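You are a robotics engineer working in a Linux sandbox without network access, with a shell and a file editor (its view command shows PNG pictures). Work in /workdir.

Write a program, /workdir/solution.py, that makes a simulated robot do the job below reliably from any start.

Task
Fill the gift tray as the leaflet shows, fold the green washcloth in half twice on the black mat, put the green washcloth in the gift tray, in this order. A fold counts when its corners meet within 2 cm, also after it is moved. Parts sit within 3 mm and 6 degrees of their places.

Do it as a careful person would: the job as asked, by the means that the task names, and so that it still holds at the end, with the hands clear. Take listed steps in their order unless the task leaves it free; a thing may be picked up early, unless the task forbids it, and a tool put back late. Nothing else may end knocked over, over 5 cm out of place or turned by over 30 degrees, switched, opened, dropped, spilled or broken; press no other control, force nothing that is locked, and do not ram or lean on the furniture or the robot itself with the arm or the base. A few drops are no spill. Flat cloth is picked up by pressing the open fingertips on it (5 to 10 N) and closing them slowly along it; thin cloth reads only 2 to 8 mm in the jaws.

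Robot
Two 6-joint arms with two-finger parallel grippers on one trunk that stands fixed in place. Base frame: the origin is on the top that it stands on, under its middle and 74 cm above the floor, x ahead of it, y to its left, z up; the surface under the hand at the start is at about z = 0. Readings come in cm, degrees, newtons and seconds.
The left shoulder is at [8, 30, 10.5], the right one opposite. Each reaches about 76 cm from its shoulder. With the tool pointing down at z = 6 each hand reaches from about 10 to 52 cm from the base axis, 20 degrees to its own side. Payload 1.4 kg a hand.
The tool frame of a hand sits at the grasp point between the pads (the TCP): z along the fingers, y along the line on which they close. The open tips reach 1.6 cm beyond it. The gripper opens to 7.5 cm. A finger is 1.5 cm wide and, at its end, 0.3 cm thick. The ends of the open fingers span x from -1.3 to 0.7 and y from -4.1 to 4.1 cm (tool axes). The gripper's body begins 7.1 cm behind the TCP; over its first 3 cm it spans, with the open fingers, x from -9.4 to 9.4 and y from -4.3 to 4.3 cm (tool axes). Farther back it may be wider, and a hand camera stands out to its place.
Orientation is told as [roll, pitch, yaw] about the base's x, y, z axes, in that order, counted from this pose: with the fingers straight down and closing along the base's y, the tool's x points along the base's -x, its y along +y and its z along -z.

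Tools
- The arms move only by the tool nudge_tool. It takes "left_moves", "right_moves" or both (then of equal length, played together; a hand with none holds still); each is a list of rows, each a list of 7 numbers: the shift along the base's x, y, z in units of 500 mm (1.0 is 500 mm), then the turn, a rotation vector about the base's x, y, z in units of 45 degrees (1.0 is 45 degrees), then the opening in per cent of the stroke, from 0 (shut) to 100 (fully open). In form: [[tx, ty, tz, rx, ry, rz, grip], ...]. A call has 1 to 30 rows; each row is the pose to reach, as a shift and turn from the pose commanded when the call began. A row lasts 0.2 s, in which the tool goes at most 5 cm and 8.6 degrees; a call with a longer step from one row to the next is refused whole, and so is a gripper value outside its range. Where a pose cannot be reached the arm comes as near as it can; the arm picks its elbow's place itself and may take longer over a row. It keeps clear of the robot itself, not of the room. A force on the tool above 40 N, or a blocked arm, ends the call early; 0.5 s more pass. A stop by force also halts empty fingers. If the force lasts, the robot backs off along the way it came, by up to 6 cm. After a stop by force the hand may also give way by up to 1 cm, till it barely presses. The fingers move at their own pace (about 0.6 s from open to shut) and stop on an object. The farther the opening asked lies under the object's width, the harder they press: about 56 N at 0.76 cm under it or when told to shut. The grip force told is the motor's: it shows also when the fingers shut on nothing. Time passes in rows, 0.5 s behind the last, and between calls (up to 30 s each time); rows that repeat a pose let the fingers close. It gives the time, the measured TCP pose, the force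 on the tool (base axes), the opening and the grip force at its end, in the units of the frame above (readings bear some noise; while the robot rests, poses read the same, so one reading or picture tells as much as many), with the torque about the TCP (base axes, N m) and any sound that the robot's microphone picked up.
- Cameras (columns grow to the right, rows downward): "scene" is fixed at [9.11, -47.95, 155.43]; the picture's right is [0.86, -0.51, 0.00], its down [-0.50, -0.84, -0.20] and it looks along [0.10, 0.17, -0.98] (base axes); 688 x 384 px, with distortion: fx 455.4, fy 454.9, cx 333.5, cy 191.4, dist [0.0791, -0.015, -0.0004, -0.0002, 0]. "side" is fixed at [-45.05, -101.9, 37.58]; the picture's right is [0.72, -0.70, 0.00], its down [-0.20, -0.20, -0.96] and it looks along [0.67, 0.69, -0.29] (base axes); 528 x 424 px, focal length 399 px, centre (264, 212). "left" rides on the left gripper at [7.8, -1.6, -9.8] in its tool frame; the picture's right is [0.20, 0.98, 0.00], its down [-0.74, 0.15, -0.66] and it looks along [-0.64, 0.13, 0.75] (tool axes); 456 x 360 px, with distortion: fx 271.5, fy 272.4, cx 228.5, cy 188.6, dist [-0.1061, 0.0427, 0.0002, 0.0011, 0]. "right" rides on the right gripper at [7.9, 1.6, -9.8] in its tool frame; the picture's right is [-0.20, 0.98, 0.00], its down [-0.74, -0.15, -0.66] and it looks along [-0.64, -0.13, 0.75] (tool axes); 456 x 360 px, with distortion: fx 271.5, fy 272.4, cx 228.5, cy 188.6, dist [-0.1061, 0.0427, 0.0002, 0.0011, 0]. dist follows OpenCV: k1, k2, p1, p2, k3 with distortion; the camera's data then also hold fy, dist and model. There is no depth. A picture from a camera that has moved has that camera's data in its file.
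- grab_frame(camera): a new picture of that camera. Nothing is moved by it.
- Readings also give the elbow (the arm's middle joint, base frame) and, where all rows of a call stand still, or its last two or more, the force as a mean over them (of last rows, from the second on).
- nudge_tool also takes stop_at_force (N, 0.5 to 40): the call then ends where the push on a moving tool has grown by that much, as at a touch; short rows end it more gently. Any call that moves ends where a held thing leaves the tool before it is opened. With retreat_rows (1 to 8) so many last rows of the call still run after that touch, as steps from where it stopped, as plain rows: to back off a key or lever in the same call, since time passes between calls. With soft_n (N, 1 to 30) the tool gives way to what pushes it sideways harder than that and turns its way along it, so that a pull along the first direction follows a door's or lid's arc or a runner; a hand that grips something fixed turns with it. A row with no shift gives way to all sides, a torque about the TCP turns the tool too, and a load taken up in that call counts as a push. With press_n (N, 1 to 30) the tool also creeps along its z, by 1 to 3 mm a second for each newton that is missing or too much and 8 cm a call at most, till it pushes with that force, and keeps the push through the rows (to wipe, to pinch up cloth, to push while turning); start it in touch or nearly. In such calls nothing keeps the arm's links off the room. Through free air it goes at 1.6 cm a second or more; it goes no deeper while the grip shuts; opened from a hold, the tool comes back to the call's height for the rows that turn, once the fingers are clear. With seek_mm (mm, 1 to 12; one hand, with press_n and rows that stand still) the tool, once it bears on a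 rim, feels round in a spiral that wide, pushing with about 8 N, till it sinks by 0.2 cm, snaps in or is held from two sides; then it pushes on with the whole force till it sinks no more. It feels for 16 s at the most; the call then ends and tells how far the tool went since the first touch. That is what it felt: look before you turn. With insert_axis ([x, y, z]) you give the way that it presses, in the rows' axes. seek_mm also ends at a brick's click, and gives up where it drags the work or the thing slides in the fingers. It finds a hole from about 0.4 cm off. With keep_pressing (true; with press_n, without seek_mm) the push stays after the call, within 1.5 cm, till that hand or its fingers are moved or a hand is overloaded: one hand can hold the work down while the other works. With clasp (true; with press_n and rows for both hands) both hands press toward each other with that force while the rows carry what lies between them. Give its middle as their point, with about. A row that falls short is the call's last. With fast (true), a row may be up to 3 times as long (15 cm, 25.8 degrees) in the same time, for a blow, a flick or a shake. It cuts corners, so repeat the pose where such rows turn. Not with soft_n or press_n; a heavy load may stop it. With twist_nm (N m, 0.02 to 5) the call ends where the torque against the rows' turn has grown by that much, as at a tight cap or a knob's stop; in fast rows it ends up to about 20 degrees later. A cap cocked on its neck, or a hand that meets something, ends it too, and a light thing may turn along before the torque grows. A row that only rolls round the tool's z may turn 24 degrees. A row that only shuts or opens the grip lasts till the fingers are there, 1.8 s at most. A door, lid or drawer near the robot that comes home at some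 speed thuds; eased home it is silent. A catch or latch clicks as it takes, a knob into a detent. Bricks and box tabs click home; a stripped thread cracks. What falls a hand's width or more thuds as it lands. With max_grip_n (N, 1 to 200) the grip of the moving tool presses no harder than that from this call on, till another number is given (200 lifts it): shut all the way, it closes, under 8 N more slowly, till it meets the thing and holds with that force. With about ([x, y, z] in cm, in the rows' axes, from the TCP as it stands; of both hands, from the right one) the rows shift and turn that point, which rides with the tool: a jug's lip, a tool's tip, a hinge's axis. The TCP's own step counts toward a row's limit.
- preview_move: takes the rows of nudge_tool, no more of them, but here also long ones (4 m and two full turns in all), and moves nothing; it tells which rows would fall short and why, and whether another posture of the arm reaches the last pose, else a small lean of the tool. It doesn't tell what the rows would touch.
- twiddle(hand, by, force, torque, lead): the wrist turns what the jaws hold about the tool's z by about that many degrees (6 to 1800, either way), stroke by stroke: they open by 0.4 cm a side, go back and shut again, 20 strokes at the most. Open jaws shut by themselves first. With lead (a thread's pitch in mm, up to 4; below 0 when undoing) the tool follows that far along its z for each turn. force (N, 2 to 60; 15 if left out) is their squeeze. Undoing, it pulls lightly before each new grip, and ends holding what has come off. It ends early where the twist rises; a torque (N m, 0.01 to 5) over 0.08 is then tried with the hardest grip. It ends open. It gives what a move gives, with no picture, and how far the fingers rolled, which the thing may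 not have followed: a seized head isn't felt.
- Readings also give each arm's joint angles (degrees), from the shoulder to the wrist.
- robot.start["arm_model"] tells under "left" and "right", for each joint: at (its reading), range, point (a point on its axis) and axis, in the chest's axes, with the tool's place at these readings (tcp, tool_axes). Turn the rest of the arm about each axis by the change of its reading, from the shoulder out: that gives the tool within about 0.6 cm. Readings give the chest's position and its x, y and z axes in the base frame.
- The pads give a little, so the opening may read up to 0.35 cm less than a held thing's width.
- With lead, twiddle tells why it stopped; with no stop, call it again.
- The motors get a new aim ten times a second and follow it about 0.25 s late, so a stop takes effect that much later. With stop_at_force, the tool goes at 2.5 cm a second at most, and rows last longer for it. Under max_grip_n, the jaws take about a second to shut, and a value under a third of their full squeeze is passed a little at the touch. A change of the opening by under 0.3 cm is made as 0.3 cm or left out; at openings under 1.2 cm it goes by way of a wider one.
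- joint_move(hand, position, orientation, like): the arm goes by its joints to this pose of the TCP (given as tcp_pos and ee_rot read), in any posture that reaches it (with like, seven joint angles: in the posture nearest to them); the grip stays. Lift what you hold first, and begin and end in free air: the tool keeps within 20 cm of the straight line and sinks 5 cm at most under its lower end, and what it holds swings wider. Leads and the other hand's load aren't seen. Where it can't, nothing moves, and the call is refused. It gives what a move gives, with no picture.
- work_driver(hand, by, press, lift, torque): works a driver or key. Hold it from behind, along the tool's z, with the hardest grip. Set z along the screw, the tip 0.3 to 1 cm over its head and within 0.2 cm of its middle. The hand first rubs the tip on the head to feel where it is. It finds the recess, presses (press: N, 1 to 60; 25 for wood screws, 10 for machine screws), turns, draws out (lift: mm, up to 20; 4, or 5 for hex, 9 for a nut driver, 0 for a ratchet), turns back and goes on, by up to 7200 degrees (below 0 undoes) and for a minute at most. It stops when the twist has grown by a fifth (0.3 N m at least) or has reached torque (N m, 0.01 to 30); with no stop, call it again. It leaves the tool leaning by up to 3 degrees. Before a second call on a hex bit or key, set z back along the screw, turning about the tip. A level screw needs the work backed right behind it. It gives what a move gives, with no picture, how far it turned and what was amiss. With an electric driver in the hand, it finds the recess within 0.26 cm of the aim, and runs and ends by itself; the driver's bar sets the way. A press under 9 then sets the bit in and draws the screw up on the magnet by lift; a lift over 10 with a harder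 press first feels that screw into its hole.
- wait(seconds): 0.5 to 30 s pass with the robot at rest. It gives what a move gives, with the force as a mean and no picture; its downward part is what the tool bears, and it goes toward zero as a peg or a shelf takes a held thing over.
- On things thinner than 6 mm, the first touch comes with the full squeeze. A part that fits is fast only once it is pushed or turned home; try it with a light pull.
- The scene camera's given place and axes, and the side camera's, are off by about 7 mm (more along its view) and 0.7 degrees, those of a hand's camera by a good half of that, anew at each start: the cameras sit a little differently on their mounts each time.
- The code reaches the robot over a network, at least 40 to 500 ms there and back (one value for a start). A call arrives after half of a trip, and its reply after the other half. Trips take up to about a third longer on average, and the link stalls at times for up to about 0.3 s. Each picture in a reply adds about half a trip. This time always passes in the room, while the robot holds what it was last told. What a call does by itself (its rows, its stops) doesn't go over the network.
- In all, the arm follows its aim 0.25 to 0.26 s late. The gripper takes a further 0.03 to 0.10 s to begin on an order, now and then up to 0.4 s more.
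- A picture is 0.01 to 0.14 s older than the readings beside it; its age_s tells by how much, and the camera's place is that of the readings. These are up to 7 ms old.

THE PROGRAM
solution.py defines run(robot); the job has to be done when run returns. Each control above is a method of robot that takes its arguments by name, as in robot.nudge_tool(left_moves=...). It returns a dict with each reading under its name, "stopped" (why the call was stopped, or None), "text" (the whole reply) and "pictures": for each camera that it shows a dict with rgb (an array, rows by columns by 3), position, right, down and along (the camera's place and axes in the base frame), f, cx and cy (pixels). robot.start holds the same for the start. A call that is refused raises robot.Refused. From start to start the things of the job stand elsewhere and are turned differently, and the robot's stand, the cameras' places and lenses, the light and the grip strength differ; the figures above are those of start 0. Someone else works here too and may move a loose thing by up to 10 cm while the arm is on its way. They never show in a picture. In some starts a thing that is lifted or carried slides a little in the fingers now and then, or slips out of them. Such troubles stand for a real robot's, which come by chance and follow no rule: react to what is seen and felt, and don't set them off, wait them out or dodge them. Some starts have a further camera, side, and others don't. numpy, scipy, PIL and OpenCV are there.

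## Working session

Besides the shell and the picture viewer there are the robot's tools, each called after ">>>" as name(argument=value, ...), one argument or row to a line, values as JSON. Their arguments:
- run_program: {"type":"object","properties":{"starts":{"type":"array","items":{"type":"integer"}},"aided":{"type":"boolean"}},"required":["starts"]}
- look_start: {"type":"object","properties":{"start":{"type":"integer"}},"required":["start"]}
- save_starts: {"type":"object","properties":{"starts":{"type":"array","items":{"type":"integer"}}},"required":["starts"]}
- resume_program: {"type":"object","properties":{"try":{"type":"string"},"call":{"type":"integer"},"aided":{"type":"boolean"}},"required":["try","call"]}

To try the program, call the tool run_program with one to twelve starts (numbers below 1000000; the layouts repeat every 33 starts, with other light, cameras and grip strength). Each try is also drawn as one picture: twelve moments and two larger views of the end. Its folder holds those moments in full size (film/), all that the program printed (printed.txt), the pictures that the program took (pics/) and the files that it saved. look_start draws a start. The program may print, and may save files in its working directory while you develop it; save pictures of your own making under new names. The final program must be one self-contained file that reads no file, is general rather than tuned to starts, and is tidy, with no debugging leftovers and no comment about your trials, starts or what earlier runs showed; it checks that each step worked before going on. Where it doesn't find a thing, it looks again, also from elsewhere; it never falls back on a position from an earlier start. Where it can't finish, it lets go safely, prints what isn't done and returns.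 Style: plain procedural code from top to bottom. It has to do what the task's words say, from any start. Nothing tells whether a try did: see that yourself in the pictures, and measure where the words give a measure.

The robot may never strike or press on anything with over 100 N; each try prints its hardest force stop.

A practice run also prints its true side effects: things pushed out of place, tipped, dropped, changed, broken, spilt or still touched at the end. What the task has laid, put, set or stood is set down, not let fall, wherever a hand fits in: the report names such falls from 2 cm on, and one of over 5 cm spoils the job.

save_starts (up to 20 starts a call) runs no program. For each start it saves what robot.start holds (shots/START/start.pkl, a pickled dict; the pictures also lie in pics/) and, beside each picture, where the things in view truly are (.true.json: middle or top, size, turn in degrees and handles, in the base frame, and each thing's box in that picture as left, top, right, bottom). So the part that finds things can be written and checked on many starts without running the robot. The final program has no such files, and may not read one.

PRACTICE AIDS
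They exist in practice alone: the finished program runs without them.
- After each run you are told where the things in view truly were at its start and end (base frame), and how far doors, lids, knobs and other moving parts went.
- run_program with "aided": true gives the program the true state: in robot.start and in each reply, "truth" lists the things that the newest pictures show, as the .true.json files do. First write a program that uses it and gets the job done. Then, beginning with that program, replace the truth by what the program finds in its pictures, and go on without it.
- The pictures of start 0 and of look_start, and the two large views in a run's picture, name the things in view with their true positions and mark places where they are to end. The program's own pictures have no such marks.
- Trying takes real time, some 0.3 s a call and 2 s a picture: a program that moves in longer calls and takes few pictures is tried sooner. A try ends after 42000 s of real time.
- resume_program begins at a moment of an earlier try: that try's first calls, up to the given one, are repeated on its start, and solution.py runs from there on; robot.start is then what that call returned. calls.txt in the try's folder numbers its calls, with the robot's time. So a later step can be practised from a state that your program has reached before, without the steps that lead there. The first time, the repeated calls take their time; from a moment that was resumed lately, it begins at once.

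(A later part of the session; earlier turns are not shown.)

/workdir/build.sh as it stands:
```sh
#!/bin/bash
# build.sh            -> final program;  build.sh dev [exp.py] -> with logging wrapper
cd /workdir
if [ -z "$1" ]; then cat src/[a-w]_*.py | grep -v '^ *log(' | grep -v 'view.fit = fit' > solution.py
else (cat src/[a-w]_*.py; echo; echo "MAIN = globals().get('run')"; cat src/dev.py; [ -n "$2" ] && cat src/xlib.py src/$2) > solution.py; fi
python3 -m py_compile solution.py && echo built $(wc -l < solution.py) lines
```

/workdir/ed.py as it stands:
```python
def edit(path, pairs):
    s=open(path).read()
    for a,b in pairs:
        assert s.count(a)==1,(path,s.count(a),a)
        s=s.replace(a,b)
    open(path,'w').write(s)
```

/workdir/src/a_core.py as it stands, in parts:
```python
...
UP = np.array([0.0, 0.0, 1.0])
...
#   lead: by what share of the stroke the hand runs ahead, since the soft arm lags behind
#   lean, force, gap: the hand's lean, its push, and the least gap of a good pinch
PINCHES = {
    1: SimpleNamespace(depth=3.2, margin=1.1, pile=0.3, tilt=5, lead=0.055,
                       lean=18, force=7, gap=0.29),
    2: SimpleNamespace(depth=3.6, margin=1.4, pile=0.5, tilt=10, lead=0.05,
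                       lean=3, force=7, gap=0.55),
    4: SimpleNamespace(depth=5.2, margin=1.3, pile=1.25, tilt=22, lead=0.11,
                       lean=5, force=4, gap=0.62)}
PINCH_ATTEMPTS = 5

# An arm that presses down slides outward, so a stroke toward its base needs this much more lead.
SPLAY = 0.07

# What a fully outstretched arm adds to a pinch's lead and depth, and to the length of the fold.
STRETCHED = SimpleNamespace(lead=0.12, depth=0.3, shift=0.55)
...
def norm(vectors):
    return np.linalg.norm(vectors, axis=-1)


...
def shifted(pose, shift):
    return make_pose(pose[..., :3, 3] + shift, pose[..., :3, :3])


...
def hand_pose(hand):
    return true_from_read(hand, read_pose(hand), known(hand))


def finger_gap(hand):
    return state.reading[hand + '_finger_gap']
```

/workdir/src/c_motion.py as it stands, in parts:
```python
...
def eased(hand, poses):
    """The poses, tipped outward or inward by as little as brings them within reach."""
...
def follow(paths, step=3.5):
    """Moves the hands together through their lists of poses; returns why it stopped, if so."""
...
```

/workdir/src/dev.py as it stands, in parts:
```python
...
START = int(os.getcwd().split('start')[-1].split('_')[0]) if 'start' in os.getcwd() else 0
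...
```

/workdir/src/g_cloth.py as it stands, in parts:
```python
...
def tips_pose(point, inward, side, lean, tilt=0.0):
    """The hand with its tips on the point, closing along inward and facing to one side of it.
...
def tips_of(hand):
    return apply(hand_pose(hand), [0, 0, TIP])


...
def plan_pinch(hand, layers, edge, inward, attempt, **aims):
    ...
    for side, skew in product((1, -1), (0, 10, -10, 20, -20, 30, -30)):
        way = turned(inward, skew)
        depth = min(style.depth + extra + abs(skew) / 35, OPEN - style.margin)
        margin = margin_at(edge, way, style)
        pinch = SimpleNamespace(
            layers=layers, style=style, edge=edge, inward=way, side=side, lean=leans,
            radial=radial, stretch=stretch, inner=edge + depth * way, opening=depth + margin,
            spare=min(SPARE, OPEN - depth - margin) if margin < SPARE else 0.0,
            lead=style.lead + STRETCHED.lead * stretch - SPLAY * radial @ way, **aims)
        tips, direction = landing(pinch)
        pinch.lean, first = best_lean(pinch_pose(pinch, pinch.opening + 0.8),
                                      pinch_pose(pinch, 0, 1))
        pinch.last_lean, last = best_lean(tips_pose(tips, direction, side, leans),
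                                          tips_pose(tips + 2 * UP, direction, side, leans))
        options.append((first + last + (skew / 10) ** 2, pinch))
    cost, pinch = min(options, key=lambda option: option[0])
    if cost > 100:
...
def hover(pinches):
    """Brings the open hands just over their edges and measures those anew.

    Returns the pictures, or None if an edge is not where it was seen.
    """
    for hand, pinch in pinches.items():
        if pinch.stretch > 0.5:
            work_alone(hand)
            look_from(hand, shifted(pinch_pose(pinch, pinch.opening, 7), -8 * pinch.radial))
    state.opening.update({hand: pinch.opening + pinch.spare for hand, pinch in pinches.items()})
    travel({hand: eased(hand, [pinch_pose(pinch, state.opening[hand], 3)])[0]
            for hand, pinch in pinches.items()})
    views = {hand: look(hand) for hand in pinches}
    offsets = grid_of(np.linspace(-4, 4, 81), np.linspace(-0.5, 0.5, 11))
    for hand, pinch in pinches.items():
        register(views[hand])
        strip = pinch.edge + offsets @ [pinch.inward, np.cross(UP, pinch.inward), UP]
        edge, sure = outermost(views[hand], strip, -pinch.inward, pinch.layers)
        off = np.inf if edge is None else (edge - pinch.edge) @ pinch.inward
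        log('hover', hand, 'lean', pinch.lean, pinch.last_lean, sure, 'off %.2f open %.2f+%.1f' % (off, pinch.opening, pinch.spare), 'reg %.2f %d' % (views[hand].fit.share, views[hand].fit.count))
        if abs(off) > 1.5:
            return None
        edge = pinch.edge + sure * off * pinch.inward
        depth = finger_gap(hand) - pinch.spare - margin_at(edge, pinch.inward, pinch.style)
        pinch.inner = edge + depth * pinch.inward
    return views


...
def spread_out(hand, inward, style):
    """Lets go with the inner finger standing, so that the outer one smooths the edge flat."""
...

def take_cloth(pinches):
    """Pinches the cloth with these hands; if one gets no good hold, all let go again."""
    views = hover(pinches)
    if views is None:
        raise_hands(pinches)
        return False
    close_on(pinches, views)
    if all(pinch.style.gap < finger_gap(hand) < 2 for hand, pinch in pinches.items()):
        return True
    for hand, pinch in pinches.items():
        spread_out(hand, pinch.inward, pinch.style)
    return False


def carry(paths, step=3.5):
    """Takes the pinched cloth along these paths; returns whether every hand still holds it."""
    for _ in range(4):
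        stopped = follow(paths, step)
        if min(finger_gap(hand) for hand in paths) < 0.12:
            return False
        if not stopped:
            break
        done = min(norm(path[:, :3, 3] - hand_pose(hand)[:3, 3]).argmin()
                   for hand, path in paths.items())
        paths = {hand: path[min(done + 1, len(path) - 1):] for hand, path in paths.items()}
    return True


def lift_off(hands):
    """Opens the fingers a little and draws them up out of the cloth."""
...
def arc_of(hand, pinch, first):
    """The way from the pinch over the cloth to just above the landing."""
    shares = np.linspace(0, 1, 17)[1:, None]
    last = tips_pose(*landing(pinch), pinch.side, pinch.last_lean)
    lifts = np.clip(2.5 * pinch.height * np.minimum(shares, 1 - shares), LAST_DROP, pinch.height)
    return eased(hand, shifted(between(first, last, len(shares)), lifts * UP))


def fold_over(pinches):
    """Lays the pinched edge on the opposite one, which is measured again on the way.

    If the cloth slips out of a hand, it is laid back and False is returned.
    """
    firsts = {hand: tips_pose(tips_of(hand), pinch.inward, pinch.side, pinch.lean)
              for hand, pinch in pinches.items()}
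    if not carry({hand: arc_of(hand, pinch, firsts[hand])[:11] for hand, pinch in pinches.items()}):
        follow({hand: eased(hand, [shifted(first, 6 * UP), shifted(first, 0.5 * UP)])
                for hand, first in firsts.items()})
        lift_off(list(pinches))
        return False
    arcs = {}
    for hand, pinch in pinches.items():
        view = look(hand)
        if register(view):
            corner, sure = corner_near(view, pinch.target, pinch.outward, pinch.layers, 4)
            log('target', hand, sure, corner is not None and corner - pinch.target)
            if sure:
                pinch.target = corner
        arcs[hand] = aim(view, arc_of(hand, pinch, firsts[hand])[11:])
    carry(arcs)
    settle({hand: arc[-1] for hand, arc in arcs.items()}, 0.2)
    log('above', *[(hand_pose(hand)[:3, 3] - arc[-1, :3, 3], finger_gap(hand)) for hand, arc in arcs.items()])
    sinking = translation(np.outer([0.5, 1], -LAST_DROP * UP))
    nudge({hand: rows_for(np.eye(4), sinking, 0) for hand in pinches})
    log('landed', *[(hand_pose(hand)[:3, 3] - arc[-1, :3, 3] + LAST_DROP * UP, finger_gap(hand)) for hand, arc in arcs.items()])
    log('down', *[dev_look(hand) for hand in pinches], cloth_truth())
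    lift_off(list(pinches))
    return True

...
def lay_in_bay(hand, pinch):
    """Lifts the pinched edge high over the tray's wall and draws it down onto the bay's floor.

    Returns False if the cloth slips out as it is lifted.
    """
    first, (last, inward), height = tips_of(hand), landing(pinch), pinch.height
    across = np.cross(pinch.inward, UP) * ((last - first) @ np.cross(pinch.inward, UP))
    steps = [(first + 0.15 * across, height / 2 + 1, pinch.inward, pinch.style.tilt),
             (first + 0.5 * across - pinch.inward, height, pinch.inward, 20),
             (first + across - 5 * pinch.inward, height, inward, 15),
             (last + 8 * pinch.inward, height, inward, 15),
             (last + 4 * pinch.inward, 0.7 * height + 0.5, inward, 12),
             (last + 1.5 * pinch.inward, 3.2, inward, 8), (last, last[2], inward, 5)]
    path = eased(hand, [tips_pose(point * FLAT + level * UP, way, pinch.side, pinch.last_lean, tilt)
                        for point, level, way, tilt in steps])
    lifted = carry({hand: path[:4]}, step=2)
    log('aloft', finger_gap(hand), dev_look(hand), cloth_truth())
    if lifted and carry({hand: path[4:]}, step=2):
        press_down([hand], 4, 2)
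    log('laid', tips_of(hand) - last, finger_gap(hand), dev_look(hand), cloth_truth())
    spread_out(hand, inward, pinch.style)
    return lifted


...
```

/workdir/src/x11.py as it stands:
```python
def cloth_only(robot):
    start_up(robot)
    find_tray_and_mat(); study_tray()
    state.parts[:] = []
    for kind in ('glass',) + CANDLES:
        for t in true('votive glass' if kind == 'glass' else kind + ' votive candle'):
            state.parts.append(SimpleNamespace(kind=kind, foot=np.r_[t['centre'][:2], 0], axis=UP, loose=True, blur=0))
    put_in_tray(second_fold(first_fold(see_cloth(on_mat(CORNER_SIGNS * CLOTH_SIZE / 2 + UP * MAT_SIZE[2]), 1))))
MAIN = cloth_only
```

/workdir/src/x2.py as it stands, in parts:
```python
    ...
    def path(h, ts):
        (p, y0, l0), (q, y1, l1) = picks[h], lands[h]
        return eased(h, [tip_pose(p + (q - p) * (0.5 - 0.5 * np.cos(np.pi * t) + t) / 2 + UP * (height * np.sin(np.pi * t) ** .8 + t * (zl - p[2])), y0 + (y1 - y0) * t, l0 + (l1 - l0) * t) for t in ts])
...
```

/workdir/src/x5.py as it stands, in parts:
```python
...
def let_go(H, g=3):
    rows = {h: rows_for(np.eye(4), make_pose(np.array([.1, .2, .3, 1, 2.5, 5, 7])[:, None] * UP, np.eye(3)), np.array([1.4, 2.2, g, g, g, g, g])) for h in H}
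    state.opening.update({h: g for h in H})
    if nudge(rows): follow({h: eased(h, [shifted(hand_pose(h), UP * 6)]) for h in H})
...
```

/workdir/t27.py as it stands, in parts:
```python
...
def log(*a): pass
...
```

```bash
cd /workdir; mkdir -p src_bak_028; cp src/*.py src_bak_028/; python3 sm5.py 019 022 023 024 025 | cut -c1-130
```

```text
019   45 F1 -0.1 -0.7 p -0.1  0.6  0.5 g 0.78 0.75 0.75 | c1  0.0  0.0 | -0.3 -0.2 |  0.0 -1.2 |  0.4 -0.2 | sides 13.0 13.3 13.0 
019   59 F1  0.0 -0.8 p -0.1  0.5  0.5 g 0.79 0.73 0.76 | c1  0.0  0.0 | -0.3 -0.1 |  0.0 -0.9 |  0.2  0.1 | sides 12.9 13.4 13.0 
019   62 F1 -0.2 -0.7 p -0.1  0.4  0.5 g 0.77 0.74 0.76 | c1  0.0  0.0 | -0.3 -0.3 | -0.5 -0.8 |  0.2  0.1 | sides 12.8 13.8 12.9 
019   66 F1 -0.1 -0.9 p -0.0  0.4  0.6 g 0.59 0.56 0.56 | c1  0.0  0.0 | -0.4 -0.2 | -0.3 -0.8 |  0.2  0.0 | sides 12.8 13.5 13.1 
019   67 F1  0.1 -0.7 p -0.0  0.4  0.5 g 0.88 0.70 0.73 | c1  0.0  0.0 | -0.3 -0.2 |  0.0 -1.3 |  0.3 -0.2 | sides 13.1 13.5 13.0 
019   68 F1 -0.1 -0.9 p -0.1  0.6  0.4 g 0.81 0.75 0.75 | c1  0.0  0.0 | -0.1 -0.3 | -0.2 -0.9 |  0.2  0.0 | sides 12.8 13.4 13.0 
019   70 F1 -0.2 -0.9 p -0.0  0.5  0.4 g 0.81 0.75 0.78 | c1  0.0 -0.1 | -0.3  0.0 | -0.4 -0.8 |  0.0  0.3 | sides 12.8 13.7 13.0 
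019   71 F1 -0.2 -1.0 p -0.0  0.5  0.5 g 0.74 0.70 0.70 | c1  0.0  0.0 | -0.4  0.0 | -0.2 -1.1 |  0.1  0.1 | sides 13.2 13.5 12.9 
019   72 F1  0.0 -0.9 p  0.1  0.5  0.5 g 0.71 0.69 0.69 | c1  0.0  0.0 | -0.5 -0.2 | -0.2 -1.0 |  0.0  0.0 | sides 12.8 13.4 13.2 
019   73 F1 -0.1 -1.0 p -0.1  0.4  0.5 g 0.62 0.56 0.56 | c1  0.0  0.0 | -0.3 -0.5 |  0.1 -1.1 |  0.7 -0.5 | sides 12.6 13.7 12.9 
019   74 F1 -0.2 -1.0 p  0.0  0.6  0.4 g 0.78 0.73 0.74 | c1  0.0  0.0 | -0.3 -0.2 | -0.2 -1.0 |  0.0 -0.1 | sides 13.1 13.6 13.0 
019   75 F1 -0.2 -0.8 p  0.0  0.6  0.4 g 0.81 0.77 0.79 | c1  0.1  0.0 | -0.3 -0.3 | -0.1 -0.9 |  0.2  0.0 | sides 12.8 13.5 12.9 
022   79 F1 -0.2 -0.8 p -0.1  0.8  0.6 g 0.84 0.70 0.70 | c1  0.0  0.0 | -0.7  0.4 | -0.2 -0.6 |  0.1  0.4 | sides 13.6 13.2 13.6 
022   85 F1 -0.7 -1.6 p  0.1  1.0  0.7 g 0.88 0.70 0.78 | c1 -0.1  0.1 | -0.6  0.0 | -1.1 -0.6 |  0.0  0.1 | sides 13.5 13.7 13.3 
022   90 F1 -0.3 -1.4 p -0.0  0.8  0.6 g 0.75 0.65 0.68 | c1  0.0  0.0 |  0.4  0.5 |  0.1 -0.4 |  0.9  0.8 | sides 14.1 13.2 13.5 
022  112 F1 -1.2 -1.3 p  0.0  0.8  0.6 g 0.88 0.62 0.64 | c1  0.0  0.0 |  0.1 -0.3 | -0.4 -0.6 |  0.5 -0.1 | sides 13.1 13.5 12.8 
022  118 F1 -0.1 -1.0 p -0.1  0.6  0.5 g 0.81 0.73 0.73 | c1  0.0  0.0 | -2.9  0.2 | -2.8 -0.6 | -2.4  0.2 | sides 13.6 14.2 12.8 
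022  123 F1  0.4 -0.9 p -0.1  0.5  0.6 g 0.84 0.74 0.74 | c1  0.0  0.0 |  0.0  0.2 |  0.2 -0.7 |  0.4 -0.1 | sides 13.4 13.4 12.6 
022  145 F1 -0.4 -1.1 p -0.0  0.6  0.6 g 0.84 0.73 0.73 | c1  0.0  0.0 | -0.7  0.0 | -1.0 -0.2 | -0.5  0.4 | sides 13.2 13.9 12.9 
022  151 F1 -0.3 -1.6 p -0.1  0.9  0.6 g 0.77 0.40 0.42 | c1  0.0  0.0 |  0.3 -0.4 | -0.3  0.4 | -0.2  1.3 | sides 13.9 11.8 14.2 
022  156 F1  0.0 -0.8 p -0.0  0.7  0.6 g 0.70 0.58 0.58 | c1  0.0  0.1 | -0.4 -0.2 | -0.1 -1.0 |  0.4 -0.2 | sides 13.5 12.4 13.6 
022  178 F1 -0.4 -1.4 p  0.1  0.8  0.6 g 0.84 0.64 0.64 | c1  0.0  0.0 | -0.4 -0.6 | -0.4 -0.8 |  0.0  0.1 | sides 13.8 13.6 13.3 
022  184 F1 -0.4 -1.3 p -0.1  1.1  0.9 g 0.60 0.45 0.47 | c1 -0.2  0.2 | -0.7  0.1 | -0.5 -1.4 | -0.2 -0.2 | sides 13.9 13.7 13.2 
022  189 F1  0.1 -0.9 p -0.1  0.7  0.6 g 0.82 0.70 0.70 | c1  0.0  0.0 |  0.2  0.4 |  0.0 -0.5 |  0.2  0.8 | sides 14.0 13.1 13.6 
023   79 F1 -0.6 -1.2 p  0.2  0.6  0.7 g 0.75 0.70 0.70 | c1  0.0  0.0 | -0.6 -0.2 | -1.1 -0.6 | -1.4  0.4 | sides 13.8 13.7 13.1 
023   85 F1 -0.7 -1.1 p  0.1  0.7  0.7 g 0.69 0.61 0.62 | c1  0.0  0.0 | -0.9 -0.1 | -1.1 -0.8 | -0.1  0.6 | sides 13.9 13.6 13.6 
023   90 F1  0.1 -1.2 p -0.2  0.5  0.7 g 0.80 0.75 0.75 | c1  0.0  0.0 |  0.2  0.5 | -0.1 -0.2 |  0.5 -0.1 | sides 13.7 13.3 13.2 
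023  112 F1  0.1 -1.0 p -0.1  0.5  0.6 g 0.85 0.75 0.75 | c1  0.0  0.0 |  0.1  0.4 | -0.5  0.1 | -0.1  1.7 | sides 13.5 13.4 13.2 
023  118 F1 -0.6 -1.2 p  0.1  0.3  0.6 g 0.81 0.73 0.73 | c1  0.0  0.0 | -0.6  0.0 | -1.2 -0.3 | -0.5  0.3 | sides 13.3 13.3 13.0 
023  123 F1 -0.1 -0.9 p -0.0  0.5  0.6 g 0.84 0.77 0.77 | c1  0.0  0.0 |  0.1 -0.2 |  0.1 -1.2 |  0.4 -0.4 | sides 13.6 12.9 13.0 
023  145 F1 -1.0 -1.5 p -0.1  0.7  0.7 g 0.75 0.62 0.62 | c1  0.0  0.0 | -0.5 -0.6 | -1.0 -1.1 |  0.4  0.3 | sides 13.9 13.5 13.3 
023  151 F1  0.1 -1.4 p -0.2  0.4  0.6 g 0.82 0.70 0.72 | c1  0.0  0.0 |  1.5  2.2 |  0.1  0.7 |  0.9  0.4 | sides 12.2 12.3 13.3 
023  156 F1  0.1 -1.1 p -0.0  0.8  0.6 g 0.84 0.70 0.72 | c1  0.0  0.0 |  0.5  0.6 | -0.4 -0.3 | -0.1  0.4 | sides 13.6 13.8 13.2 
023  178 F1  0.3 -1.1 p  0.2  0.4  0.7 g 0.75 0.67 0.70 | c1  0.1  0.0 |  1.3  0.2 | -0.3  0.2 |  0.0  1.1 | sides 13.3 14.1 13.1 
023  184 F1  0.0 -1.1 p  0.1  0.8  0.6 g 0.82 0.48 0.49 | c1  0.0  0.0 | -0.6 -0.3 | -0.2 -1.7 |  0.4 -0.3 | sides 13.9 12.7 13.2 
023  189 F1  0.2 -1.1 p -0.1  0.3  0.7 g 0.85 0.70 0.70 | c1  0.0  0.0 |  0.4  0.5 | -0.1 -0.6 |  0.1  0.2 | sides 14.0 13.1 13.4 
024   79 F1 -1.1 -1.0 p -0.1  0.7  0.6 g 0.81 0.70 0.70 | c1  0.0  0.1 | -0.5 -0.4 | -0.1 -2.8 |  1.2 -2.1 | sides 14.2 14.0 13.7 
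024   85 F1 -1.3 -0.9 p -0.1  0.4  0.6 g 0.87 0.81 0.81 | c1  0.0  0.0 | -0.6 -0.4 |  0.0 -3.1 |  1.2 -2.1 | sides 14.6 13.9 13.6 
024   90 F1 -0.7 -1.1 p  0.1  0.5  0.6 g 0.60 0.57 0.57 | c1  0.0  0.0 | -0.6 -0.3 | -0.8 -2.1 |  0.2 -1.6 | sides 14.1 13.8 13.5 
024  112 F1 -1.0 -1.1 p -0.1  0.6  0.6 g 0.78 0.45 0.45 | c1  0.0  0.1 | -1.0 -0.9 | -0.6 -3.1 |  0.4 -2.3 | sides 14.3 13.8 13.6 
024  118 F1 -0.6 -1.2 p  0.3  0.5  0.6 g 0.81 0.73 0.73 | c1 -0.1  0.0 | -1.4 -0.7 | -1.5 -2.9 | -0.4 -2.0 | sides 14.4 13.8 13.8 
024  123 F1 -1.0 -0.9 p  0.0  0.4  0.6 g 0.86 0.77 0.77 | c1  0.0  0.0 | -1.0 -0.4 | -0.7 -2.8 |  0.7 -2.3 | sides 14.4 13.9 13.7 
024  145 F1 -1.0 -1.2 p  0.0  0.7  0.6 g 0.86 0.75 0.75 | c1  0.0  0.1 | -0.4 -0.6 |  0.3 -2.8 |  1.5 -2.4 | sides 14.1 13.9 13.0 
024  151 F1 -0.6 -0.9 p -0.2  0.8  0.6 g 0.82 0.70 0.70 | c1  0.0  0.0 | -0.3  0.1 |  0.1 -2.3 |  0.6 -1.3 | sides 14.0 13.9 12.4 
024  156 F1 -0.3 -0.6 p -0.0  0.7  0.6 g 0.84 0.75 0.75 | c1  0.0  0.0 | -0.3 -0.2 |  0.0 -2.6 |  0.7 -1.5 | sides 14.4 13.9 13.4 
024  178 F1 -0.7 -0.9 p  0.0  0.5  0.6 g 0.84 0.75 0.75 | c1  0.0  0.0 | -0.8 -0.4 | -0.6 -2.6 |  0.7 -2.1 | sides 14.1 13.9 13.7 
024  184 F1 -0.8 -0.9 p -0.1  0.5  0.6 g 0.75 0.69 0.69 | c1  0.0  0.0 | -0.5 -0.3 |  0.1 -2.6 |  1.1 -1.8 | sides 14.2 14.0 13.5 
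024  189 F1 -1.0 -1.0 p  0.1  0.5  0.7 g 0.68 0.60 0.62 | c1  0.0  0.0 | -0.8 -0.7 | -0.3 -3.2 |  1.0 -2.6 | sides 14.6 14.0 13.6 
025   45 F1  0.1 -0.7 p -0.0  0.5  0.5 g 0.81 0.75 0.75 | c1  0.0  0.0 |  0.5 -0.3 |  0.2  0.2 |  0.4  1.2 | sides 13.0 13.7 13.9 
025   59 F1 -0.2 -0.8 p -0.1  0.6  0.5 g 0.79 0.73 0.73 | c1  0.0  0.0 |  0.6 -0.3 |  0.0 -0.1 |  0.4  0.9 | sides 13.2 13.7 13.6 
025   66 F1  0.3 -0.6 p -0.1  0.5  0.5 g 0.79 0.73 0.73 | c1  0.0  0.0 |  0.3 -0.1 |  0.4  0.2 |  0.4  1.3 | sides 13.1 13.6 14.0 
025   73 F1  0.2 -0.6 p  0.0  0.6  0.5 g 0.77 0.70 0.70 | c1  0.0  0.0 |  0.3 -0.3 |  0.1  0.1 |  0.2  1.2 | sides 13.0 13.4 13.9 
025   74 F1  0.2 -0.7 p -0.0  0.6  0.4 g 0.76 0.70 0.71 | c1  0.0  0.0 |  0.4 -0.3 |  0.4  0.1 |  0.6  1.2 | sides 13.1 13.6 14.0 
025   79 F1  0.6 -0.6 p  0.1  0.5  0.6 g 0.84 0.72 0.72 | c1  0.0  0.0 |  0.2  0.5 |  0.0  0.4 |  0.1  1.4 | sides 13.6 13.3 13.7 
025  112 F1  0.2 -1.0 p  0.0  0.6  0.6 g 0.82 0.75 0.75 | c1  0.0  0.0 | -0.2 -0.1 |  0.2  0.0 |  0.4  0.9 | sides 13.2 13.6 14.1 
025  118 F1  0.5 -1.2 p -0.1  0.5  0.5 g 0.76 0.70 0.70 | c1  0.0  0.0 |  0.6  0.4 |  0.5  1.2 |  0.4  1.7 | sides 13.9 13.4 14.4 
025  123 F1  0.2 -1.0 p  0.2  0.5  0.6 g 0.79 0.72 0.72 | c1  0.0  0.0 | -0.3  0.1 | -0.1  0.4 |  0.0  2.0 | sides 13.8 11.8 14.3 
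025  145 F1  0.3 -1.1 p -0.2  0.4  0.6 g 0.79 0.73 0.73 | c1  0.0  0.0 | -0.1  0.5 |  0.4  1.0 |  0.4  1.6 | sides 13.8 13.2 14.3 
025  151 F1  0.7 -0.7 p  0.1  0.5  0.6 g 0.78 0.72 0.72 | c1  0.0  0.0 | -0.2  0.2 |  0.6  0.3 |  0.6  1.4 | sides 13.7 13.2 14.3 
025  156 F1  0.1 -0.8 p -0.1  0.6  0.6 g 0.75 0.61 0.61 | c1  0.0  0.0 | -0.1  0.1 |  0.5  0.0 |  0.5  1.4 | sides 13.8 13.1 14.1 
```

```bash
cd /workdir; grep -n "SEEN 2" -A40 runs/028_start283/out.txt | cut -c1-260 | head -60
```

```text
59:SEEN 2 [15.26 45.51 16.46 17.5  30.33 17.22 29.18 45.46] [28.04 13.88 28.26 13.92] TRUE [[15.3, 45.6, 0.6], [16.5, 17.4, 0.6], [17.0, 17.8, 2.3], [15.5, 44.5, 2.0]] f1 1.1 0.6 all 28.2
60-#48 t=81.7 7r 7s  | l [21.16, 44.93, 5.17] [-4.4, -2.3, 2.7] F[2.7, 1.1, 0.5] g4.98  
61-#49 pic left hover<take_cloth<second_fold
62-hover left lean 3 3 True off 0.38 open 5.00+0.0 reg 0.99 74
63-#50 t=82.8 1r 5s  | l [20.99, 44.67, 3.17] [-4.5, -2.9, 2.4] F[-2.8, -4.7, -1.0] g4.98  
64-#51 t=84.5 5r 17s {'press_n': 7, 'insert_axis': [0, 0, -1], 'max_grip_n': 200} | l [21.1, 44.76, 2.3] [-4.3, -3.1, 2.3] F[0.5, 0.3, 6.0] g4.98  
65-touch [0.02 0.12 0.23]
66-#52 t=91.9 10r 124s {'press_n': 7, 'insert_axis': [0, 0, -1]} | l [21.3, 43.0, 2.42] [-8.5, -3.5, 3.1] F[0.5, 3.2, 11.6] g0.72  
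67-pinched (array([0.19, 0.76, 0.64]), 0.72)
68-#53 pic left dev_look<close_on<take_cloth
69-held  TRUE [[16.3, 43.7, 1.6], [16.5, 17.4, 0.6], [17.0, 17.8, 2.3], [17.1, 44.1, 4.1]] f1 0.9 0.6 all 26.7
70-#54 t=95.1 12r 36s  | l [22.07, 28.08, 9.2] [-0.6, -3.3, 4.0] F[1.3, 2.2, 4.0] g0.45  
71-#55 pic left fold_over<second_fold<cloth_only
72-target left False [1.77 0.04 0.  ]
73-#56 t=97.1 5r 19s  | l [21.92, 21.99, 4.7] [0.1, -2.9, 5.0] F[-0.7, 1.3, -2.1] g0.45  
74-#57 t=97.9 1r 10s  | l [22.35, 21.85, 4.91] [-0.1, -3.6, 5.6] F[0.3, 0.1, -0.5] g0.45  
75-above (array([ 0.04, -0.03, -0.01]), 0.45)
76-#58 t=98.9 2r 17s  | l [22.61, 21.73, 3.69] [-0.4, -4.2, 5.7] F[2.6, -0.4, 1.8] g0.45  
77-landed (array([ 0.31, -0.15,  0.27]), 0.45)
78-#59 pic left dev_look<fold_over<second_fold
79-down  TRUE [[19.1, 22.1, 5.4], [16.5, 17.4, 0.6], [16.9, 17.7, 2.0], [18.9, 19.8, 6.1]] f1 2.3 0.5 all 5.4
80-#60 t=101.1 7r 26s  | l [22.43, 21.8, 10.33] [0.0, -3.6, 6.3] F[-2.3, 3.1, -4.0] g3.0  
81-#61 t=103.2 7r 7s  | l [15.99, 31.83, 12.05] [0.7, -1.3, 37.1] F[0.0, -0.1, -0.4] g7.5  
82-#62 pic left look_from<look_down_on<find_corner
83-#63 t=108.4 20r 12s  | l [16.25, 17.06, 12.4] [-0.1, -0.7, -47.1] F[0.8, -0.6, 2.9] g7.5  
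84-#64 pic left look_from<look_down_on<find_corner
85-#65 t=110.8 7r 6s  | l [29.55, 17.46, 11.89] [0.1, -0.9, -25.5] F[-1.9, 0.9, -1.2] g7.5  
86-#66 pic left look_from<look_down_on<find_corner
87-#67 t=113.1 6r 5s  | l [29.41, 31.56, 11.9] [0.7, -0.4, 5.3] F[1.8, -1.4, 1.8] g7.5  
88-#68 pic left look_from<look_down_on<find_corner
89-SEEN 4 [16.03 31.69 16.58 17.69 29.84 17.33 29.3  31.5 ] [14.01 13.26 14.18 13.27] TRUE [[17.4, 20.0, 2.9], [16.5, 17.4, 0.6], [16.7, 17.7, 1.2], [17.4, 17.2, 1.7]] f1 2.8 0.4 all 2.8
90-#69 t=115.9 7r 7s  | l [18.4, 19.16, 5.58] [9.9, -6.3, 1.4] F[1.0, -0.2, 0.0] g6.51  
91-#70 pic left hover<take_cloth<put_in_tray
92-hover left lean 6 6 False off -0.35 open 6.50+0.0 reg 0.96 117
93-#71 t=117.1 1r 8s  | l [18.78, 19.22, 3.21] [10.9, -6.9, 0.9] F[1.6, -1.2, 1.8] g6.51  
94-#72 t=118.7 5r 27s {'press_n': 4, 'insert_axis': [0, 0, -1], 'max_grip_n': 200} | l [18.76, 19.28, 2.68] [10.9, -6.8, 1.1] F[-0.1, -0.7, 3.4] g6.48  
95-touch [-0.    0.07  0.36]
96-#73 t=122.1 14r 73s {'press_n': 4, 'insert_axis': [0, 0, -1]} | l [19.12, 21.47, 2.77] [20.3, -7.6, -0.1] F[0.0, -7.2, 10.1] g1.17  
97-pinched (array([ 0.42, -0.71,  1.19]), 1.17)
98-#74 pic left dev_look<close_on<take_cloth
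99-held  TRUE [[17.7, 21.8, 3.5], [17.2, 21.4, 1.1], [17.2, 21.2, 2.1], [17.7, 21.1, 2.4]] f1 0.7 0.2 all 0.8
```

```bash
cd /workdir; cat > e1.py <<'EOF'
from ed import edit
edit('src/g_cloth.py', [
("style.lead + STRETCHED.lead * stretch - SPLAY * radial @ way", "style.lead + STRETCHED.lead * stretch - style.splay * radial @ way"),
('''def carry(paths, step=3.5):
''', '''def carry(paths, style, step=3.5):
'''),
('''        if min(finger_gap(hand) for hand in paths) < 0.12:
''', '''        if min(finger_gap(hand) for hand in paths) < style.hold:
'''),
('''    If the cloth slips out of a hand, it is laid back and False is returned.
    """
    firsts = {hand: tips_pose(tips_of(hand), pinch.inward, pinch.side, pinch.lean)
              for hand, pinch in pinches.items()}
    if not carry({hand: arc_of(hand, pinch, firsts[hand])[:11] for hand, pinch in pinches.items()}):
        follow({hand: eased(hand, [shifted(first, 6 * UP), shifted(first, 0.5 * UP)])
                for hand, first in firsts.items()})
        lift_off(list(pinches))
        return False
    arcs = {}
''', '''    If a layer slips out of a hand, the edge is laid back and False is returned.
    """
    style = pinches['left'].style
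    firsts = {hand: tips_pose(tips_of(hand), pinch.inward, pinch.side, pinch.lean)
              for hand, pinch in pinches.items()}
    arcs = {hand: arc_of(hand, pinch, firsts[hand])[:11] for hand, pinch in pinches.items()}
    if not carry(arcs, style):
        follow({hand: np.concatenate([arc[::-1], [firsts[hand]]]) for hand, arc in arcs.items()})
        let_go(pinches)
        return False
'''),
('''    for hand, pinch in pinches.items():
        spread_out(hand, pinch.inward, pinch.style)
    return False
''', '''    let_go(pinches)
    return False
'''),
('''def take_cloth(pinches):''', '''def let_go(pinches):
    for hand, pinch in pinches.items():
        spread_out(hand, pinch.inward, pinch.style)


def take_cloth(pinches):'''),
("    carry(arcs)\n", "    carry(arcs, style)\n"),
("carry({hand: path[:4]}, step=2)", "carry({hand: path[:4]}, pinch.style, step=2)"),
("carry({hand: path[4:]}, step=2)", "carry({hand: path[4:]}, pinch.style, step=2)"),
])
edit('src/a_core.py', [
('''#   lean, force, gap: the hand's lean, its push, and the least gap of a good pinch
PINCHES = {
    1: SimpleNamespace(depth=3.2, margin=1.1, pile=0.3, tilt=5, lead=0.055,
                       lean=18, force=7, gap=0.29),
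    2: SimpleNamespace(depth=3.6, margin=1.4, pile=0.5, tilt=10, lead=0.05,
                       lean=3, force=7, gap=0.55),
    4: SimpleNamespace(depth=5.2, margin=1.3, pile=1.25, tilt=22, lead=0.11,
                       lean=5, force=4, gap=0.62)}
PINCH_ATTEMPTS = 5

# An arm that presses down slides outward, so a stroke toward its base needs this much more lead.
SPLAY = 0.07
''', '''#   splay: how much more lead a stroke toward the arm's base needs
#   lean, force: the hand's lean and its push
#   gap, hold: the least gap of a good pinch, when it is made and while it is carried
PINCHES = {
    1: SimpleNamespace(depth=3.2, margin=1.1, pile=0.3, tilt=5, lead=0.055, splay=0.07,
                       lean=18, force=7, gap=0.29, hold=0.12),
    2: SimpleNamespace(depth=3.6, margin=1.4, pile=0.5, tilt=10, lead=0.09, splay=0.115,
                       lean=3, force=7, gap=0.55, hold=0.5),
    4: SimpleNamespace(depth=5.2, margin=1.3, pile=1.25, tilt=22, lead=0.11, splay=0.07,
                       lean=5, force=4, gap=0.62, hold=0.12)}
PINCH_ATTEMPTS = 5
'''),
])
EOF
python3 e1.py && ./build.sh && python3 lint.py
cat src/x11.py > src/x12.py; cat >> src/x12.py <<'EOF'
FORCED = {205: 2, 201: 2, 250: 2, 244: 2, 202: 1, 217: 1}
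_carry = carry
def carry(paths, style, step=3.5):
    ok = _carry(paths, style, step)
    if style is PINCHES.get(FORCED.get(START)):
        del FORCED[START]; log('VARIANT forced'); return False
    return ok
EOF
./build.sh dev x12.py; timeout 500 python3 t27.py 2>&1 | tail -12
```

```text
built 2082 lines
unused ['run']
long [] trail []
spacing []
built 2194 lines
right 4 side -1 in [-0.  1.] lean 6 6 [ 18.05 -12.65   0.3 ] 6.5 [ 25.74 -30.43   1.9 ] [0.09 1.   0.  ] 0.2s
   ['spread_out', 'lay_in_bay'] right 9 clear 0.7 at [ 25.35 -33.23   2.29] 
   ['raise_hands', 'spread_out'] right 4 clear 0.8 at [ 25.35 -33.23   4.04] 
time [114.30000000000003]
start 13
left 1 side -1 in [-1.  0.] lean 18 18 [43.95 44.35  0.3 ] 4.1 [18.15 43.55  1.3 ] [-1.  0.  0.] 0.2s
right 1 side -1 in [-0.94  0.34] lean 36 18 [43.95 18.65  0.3 ] 5.016123184774772 [18.33 20.04  1.3 ] [-0.94 -0.34  0.  ] 0.2s
left 2 side 1 in [ 0. -1.] lean 3 3 [21.75 45.65  0.3 ] 4.95 [21.9  21.05  2.  ] [ 0. -1.  0.] 0.2s
left 4 side -1 in [-0.  1.] lean 6 6 [18.05 17.35  0.3 ] 6.5 [25.74 -0.43  1.9 ] [0.09 1.   0.  ] 0.2s
   ['spread_out', 'lay_in_bay'] left 9 clear 0.7 at [25.35 -3.23  2.29] 
   ['raise_hands', 'spread_out'] left 4 clear 0.8 at [25.35 -3.23  4.04] 
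time [120.79999999999998]
```

```bash
cd /workdir; cat > e1.py <<'EOF'
from ed import edit
edit('src/g_cloth.py', [
('''def carry(paths, style, step=3.5):
''', '''def progress(paths):
    """The number of the pose on their paths that the hands have come to."""
    return min(norm(path[:, :3, 3] - hand_pose(hand)[:3, 3]).argmin()
               for hand, path in paths.items())


def carry(paths, style, step=3.5):
'''),
('''        done = min(norm(path[:, :3, 3] - hand_pose(hand)[:3, 3]).argmin()
                   for hand, path in paths.items())
        paths = {hand: path[min(done + 1, len(path) - 1):] for hand, path in paths.items()}
''', '''        paths = {hand: path[min(progress(paths) + 1, len(path) - 1):]
                 for hand, path in paths.items()}
'''),
("follow({hand: np.concatenate([arc[::-1], [firsts[hand]]]) for hand, arc in arcs.items()})", "follow({hand: [*arc[progress(arcs)::-1], firsts[hand]] for hand, arc in arcs.items()})"),
])
EOF
python3 e1.py && ./build.sh && python3 lint.py; ./build.sh dev x12.py; timeout 500 python3 t27.py 2>&1 | tail -3
```

```text
built 2087 lines
unused ['run']
long [] trail []
spacing []
built 2199 lines
   ['spread_out', 'lay_in_bay'] left 9 clear 0.7 at [25.35 -3.23  2.29] 
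   ['raise_hands', 'spread_out'] left 4 clear 0.8 at [25.35 -3.23  4.04] 
time [120.79999999999998]
```

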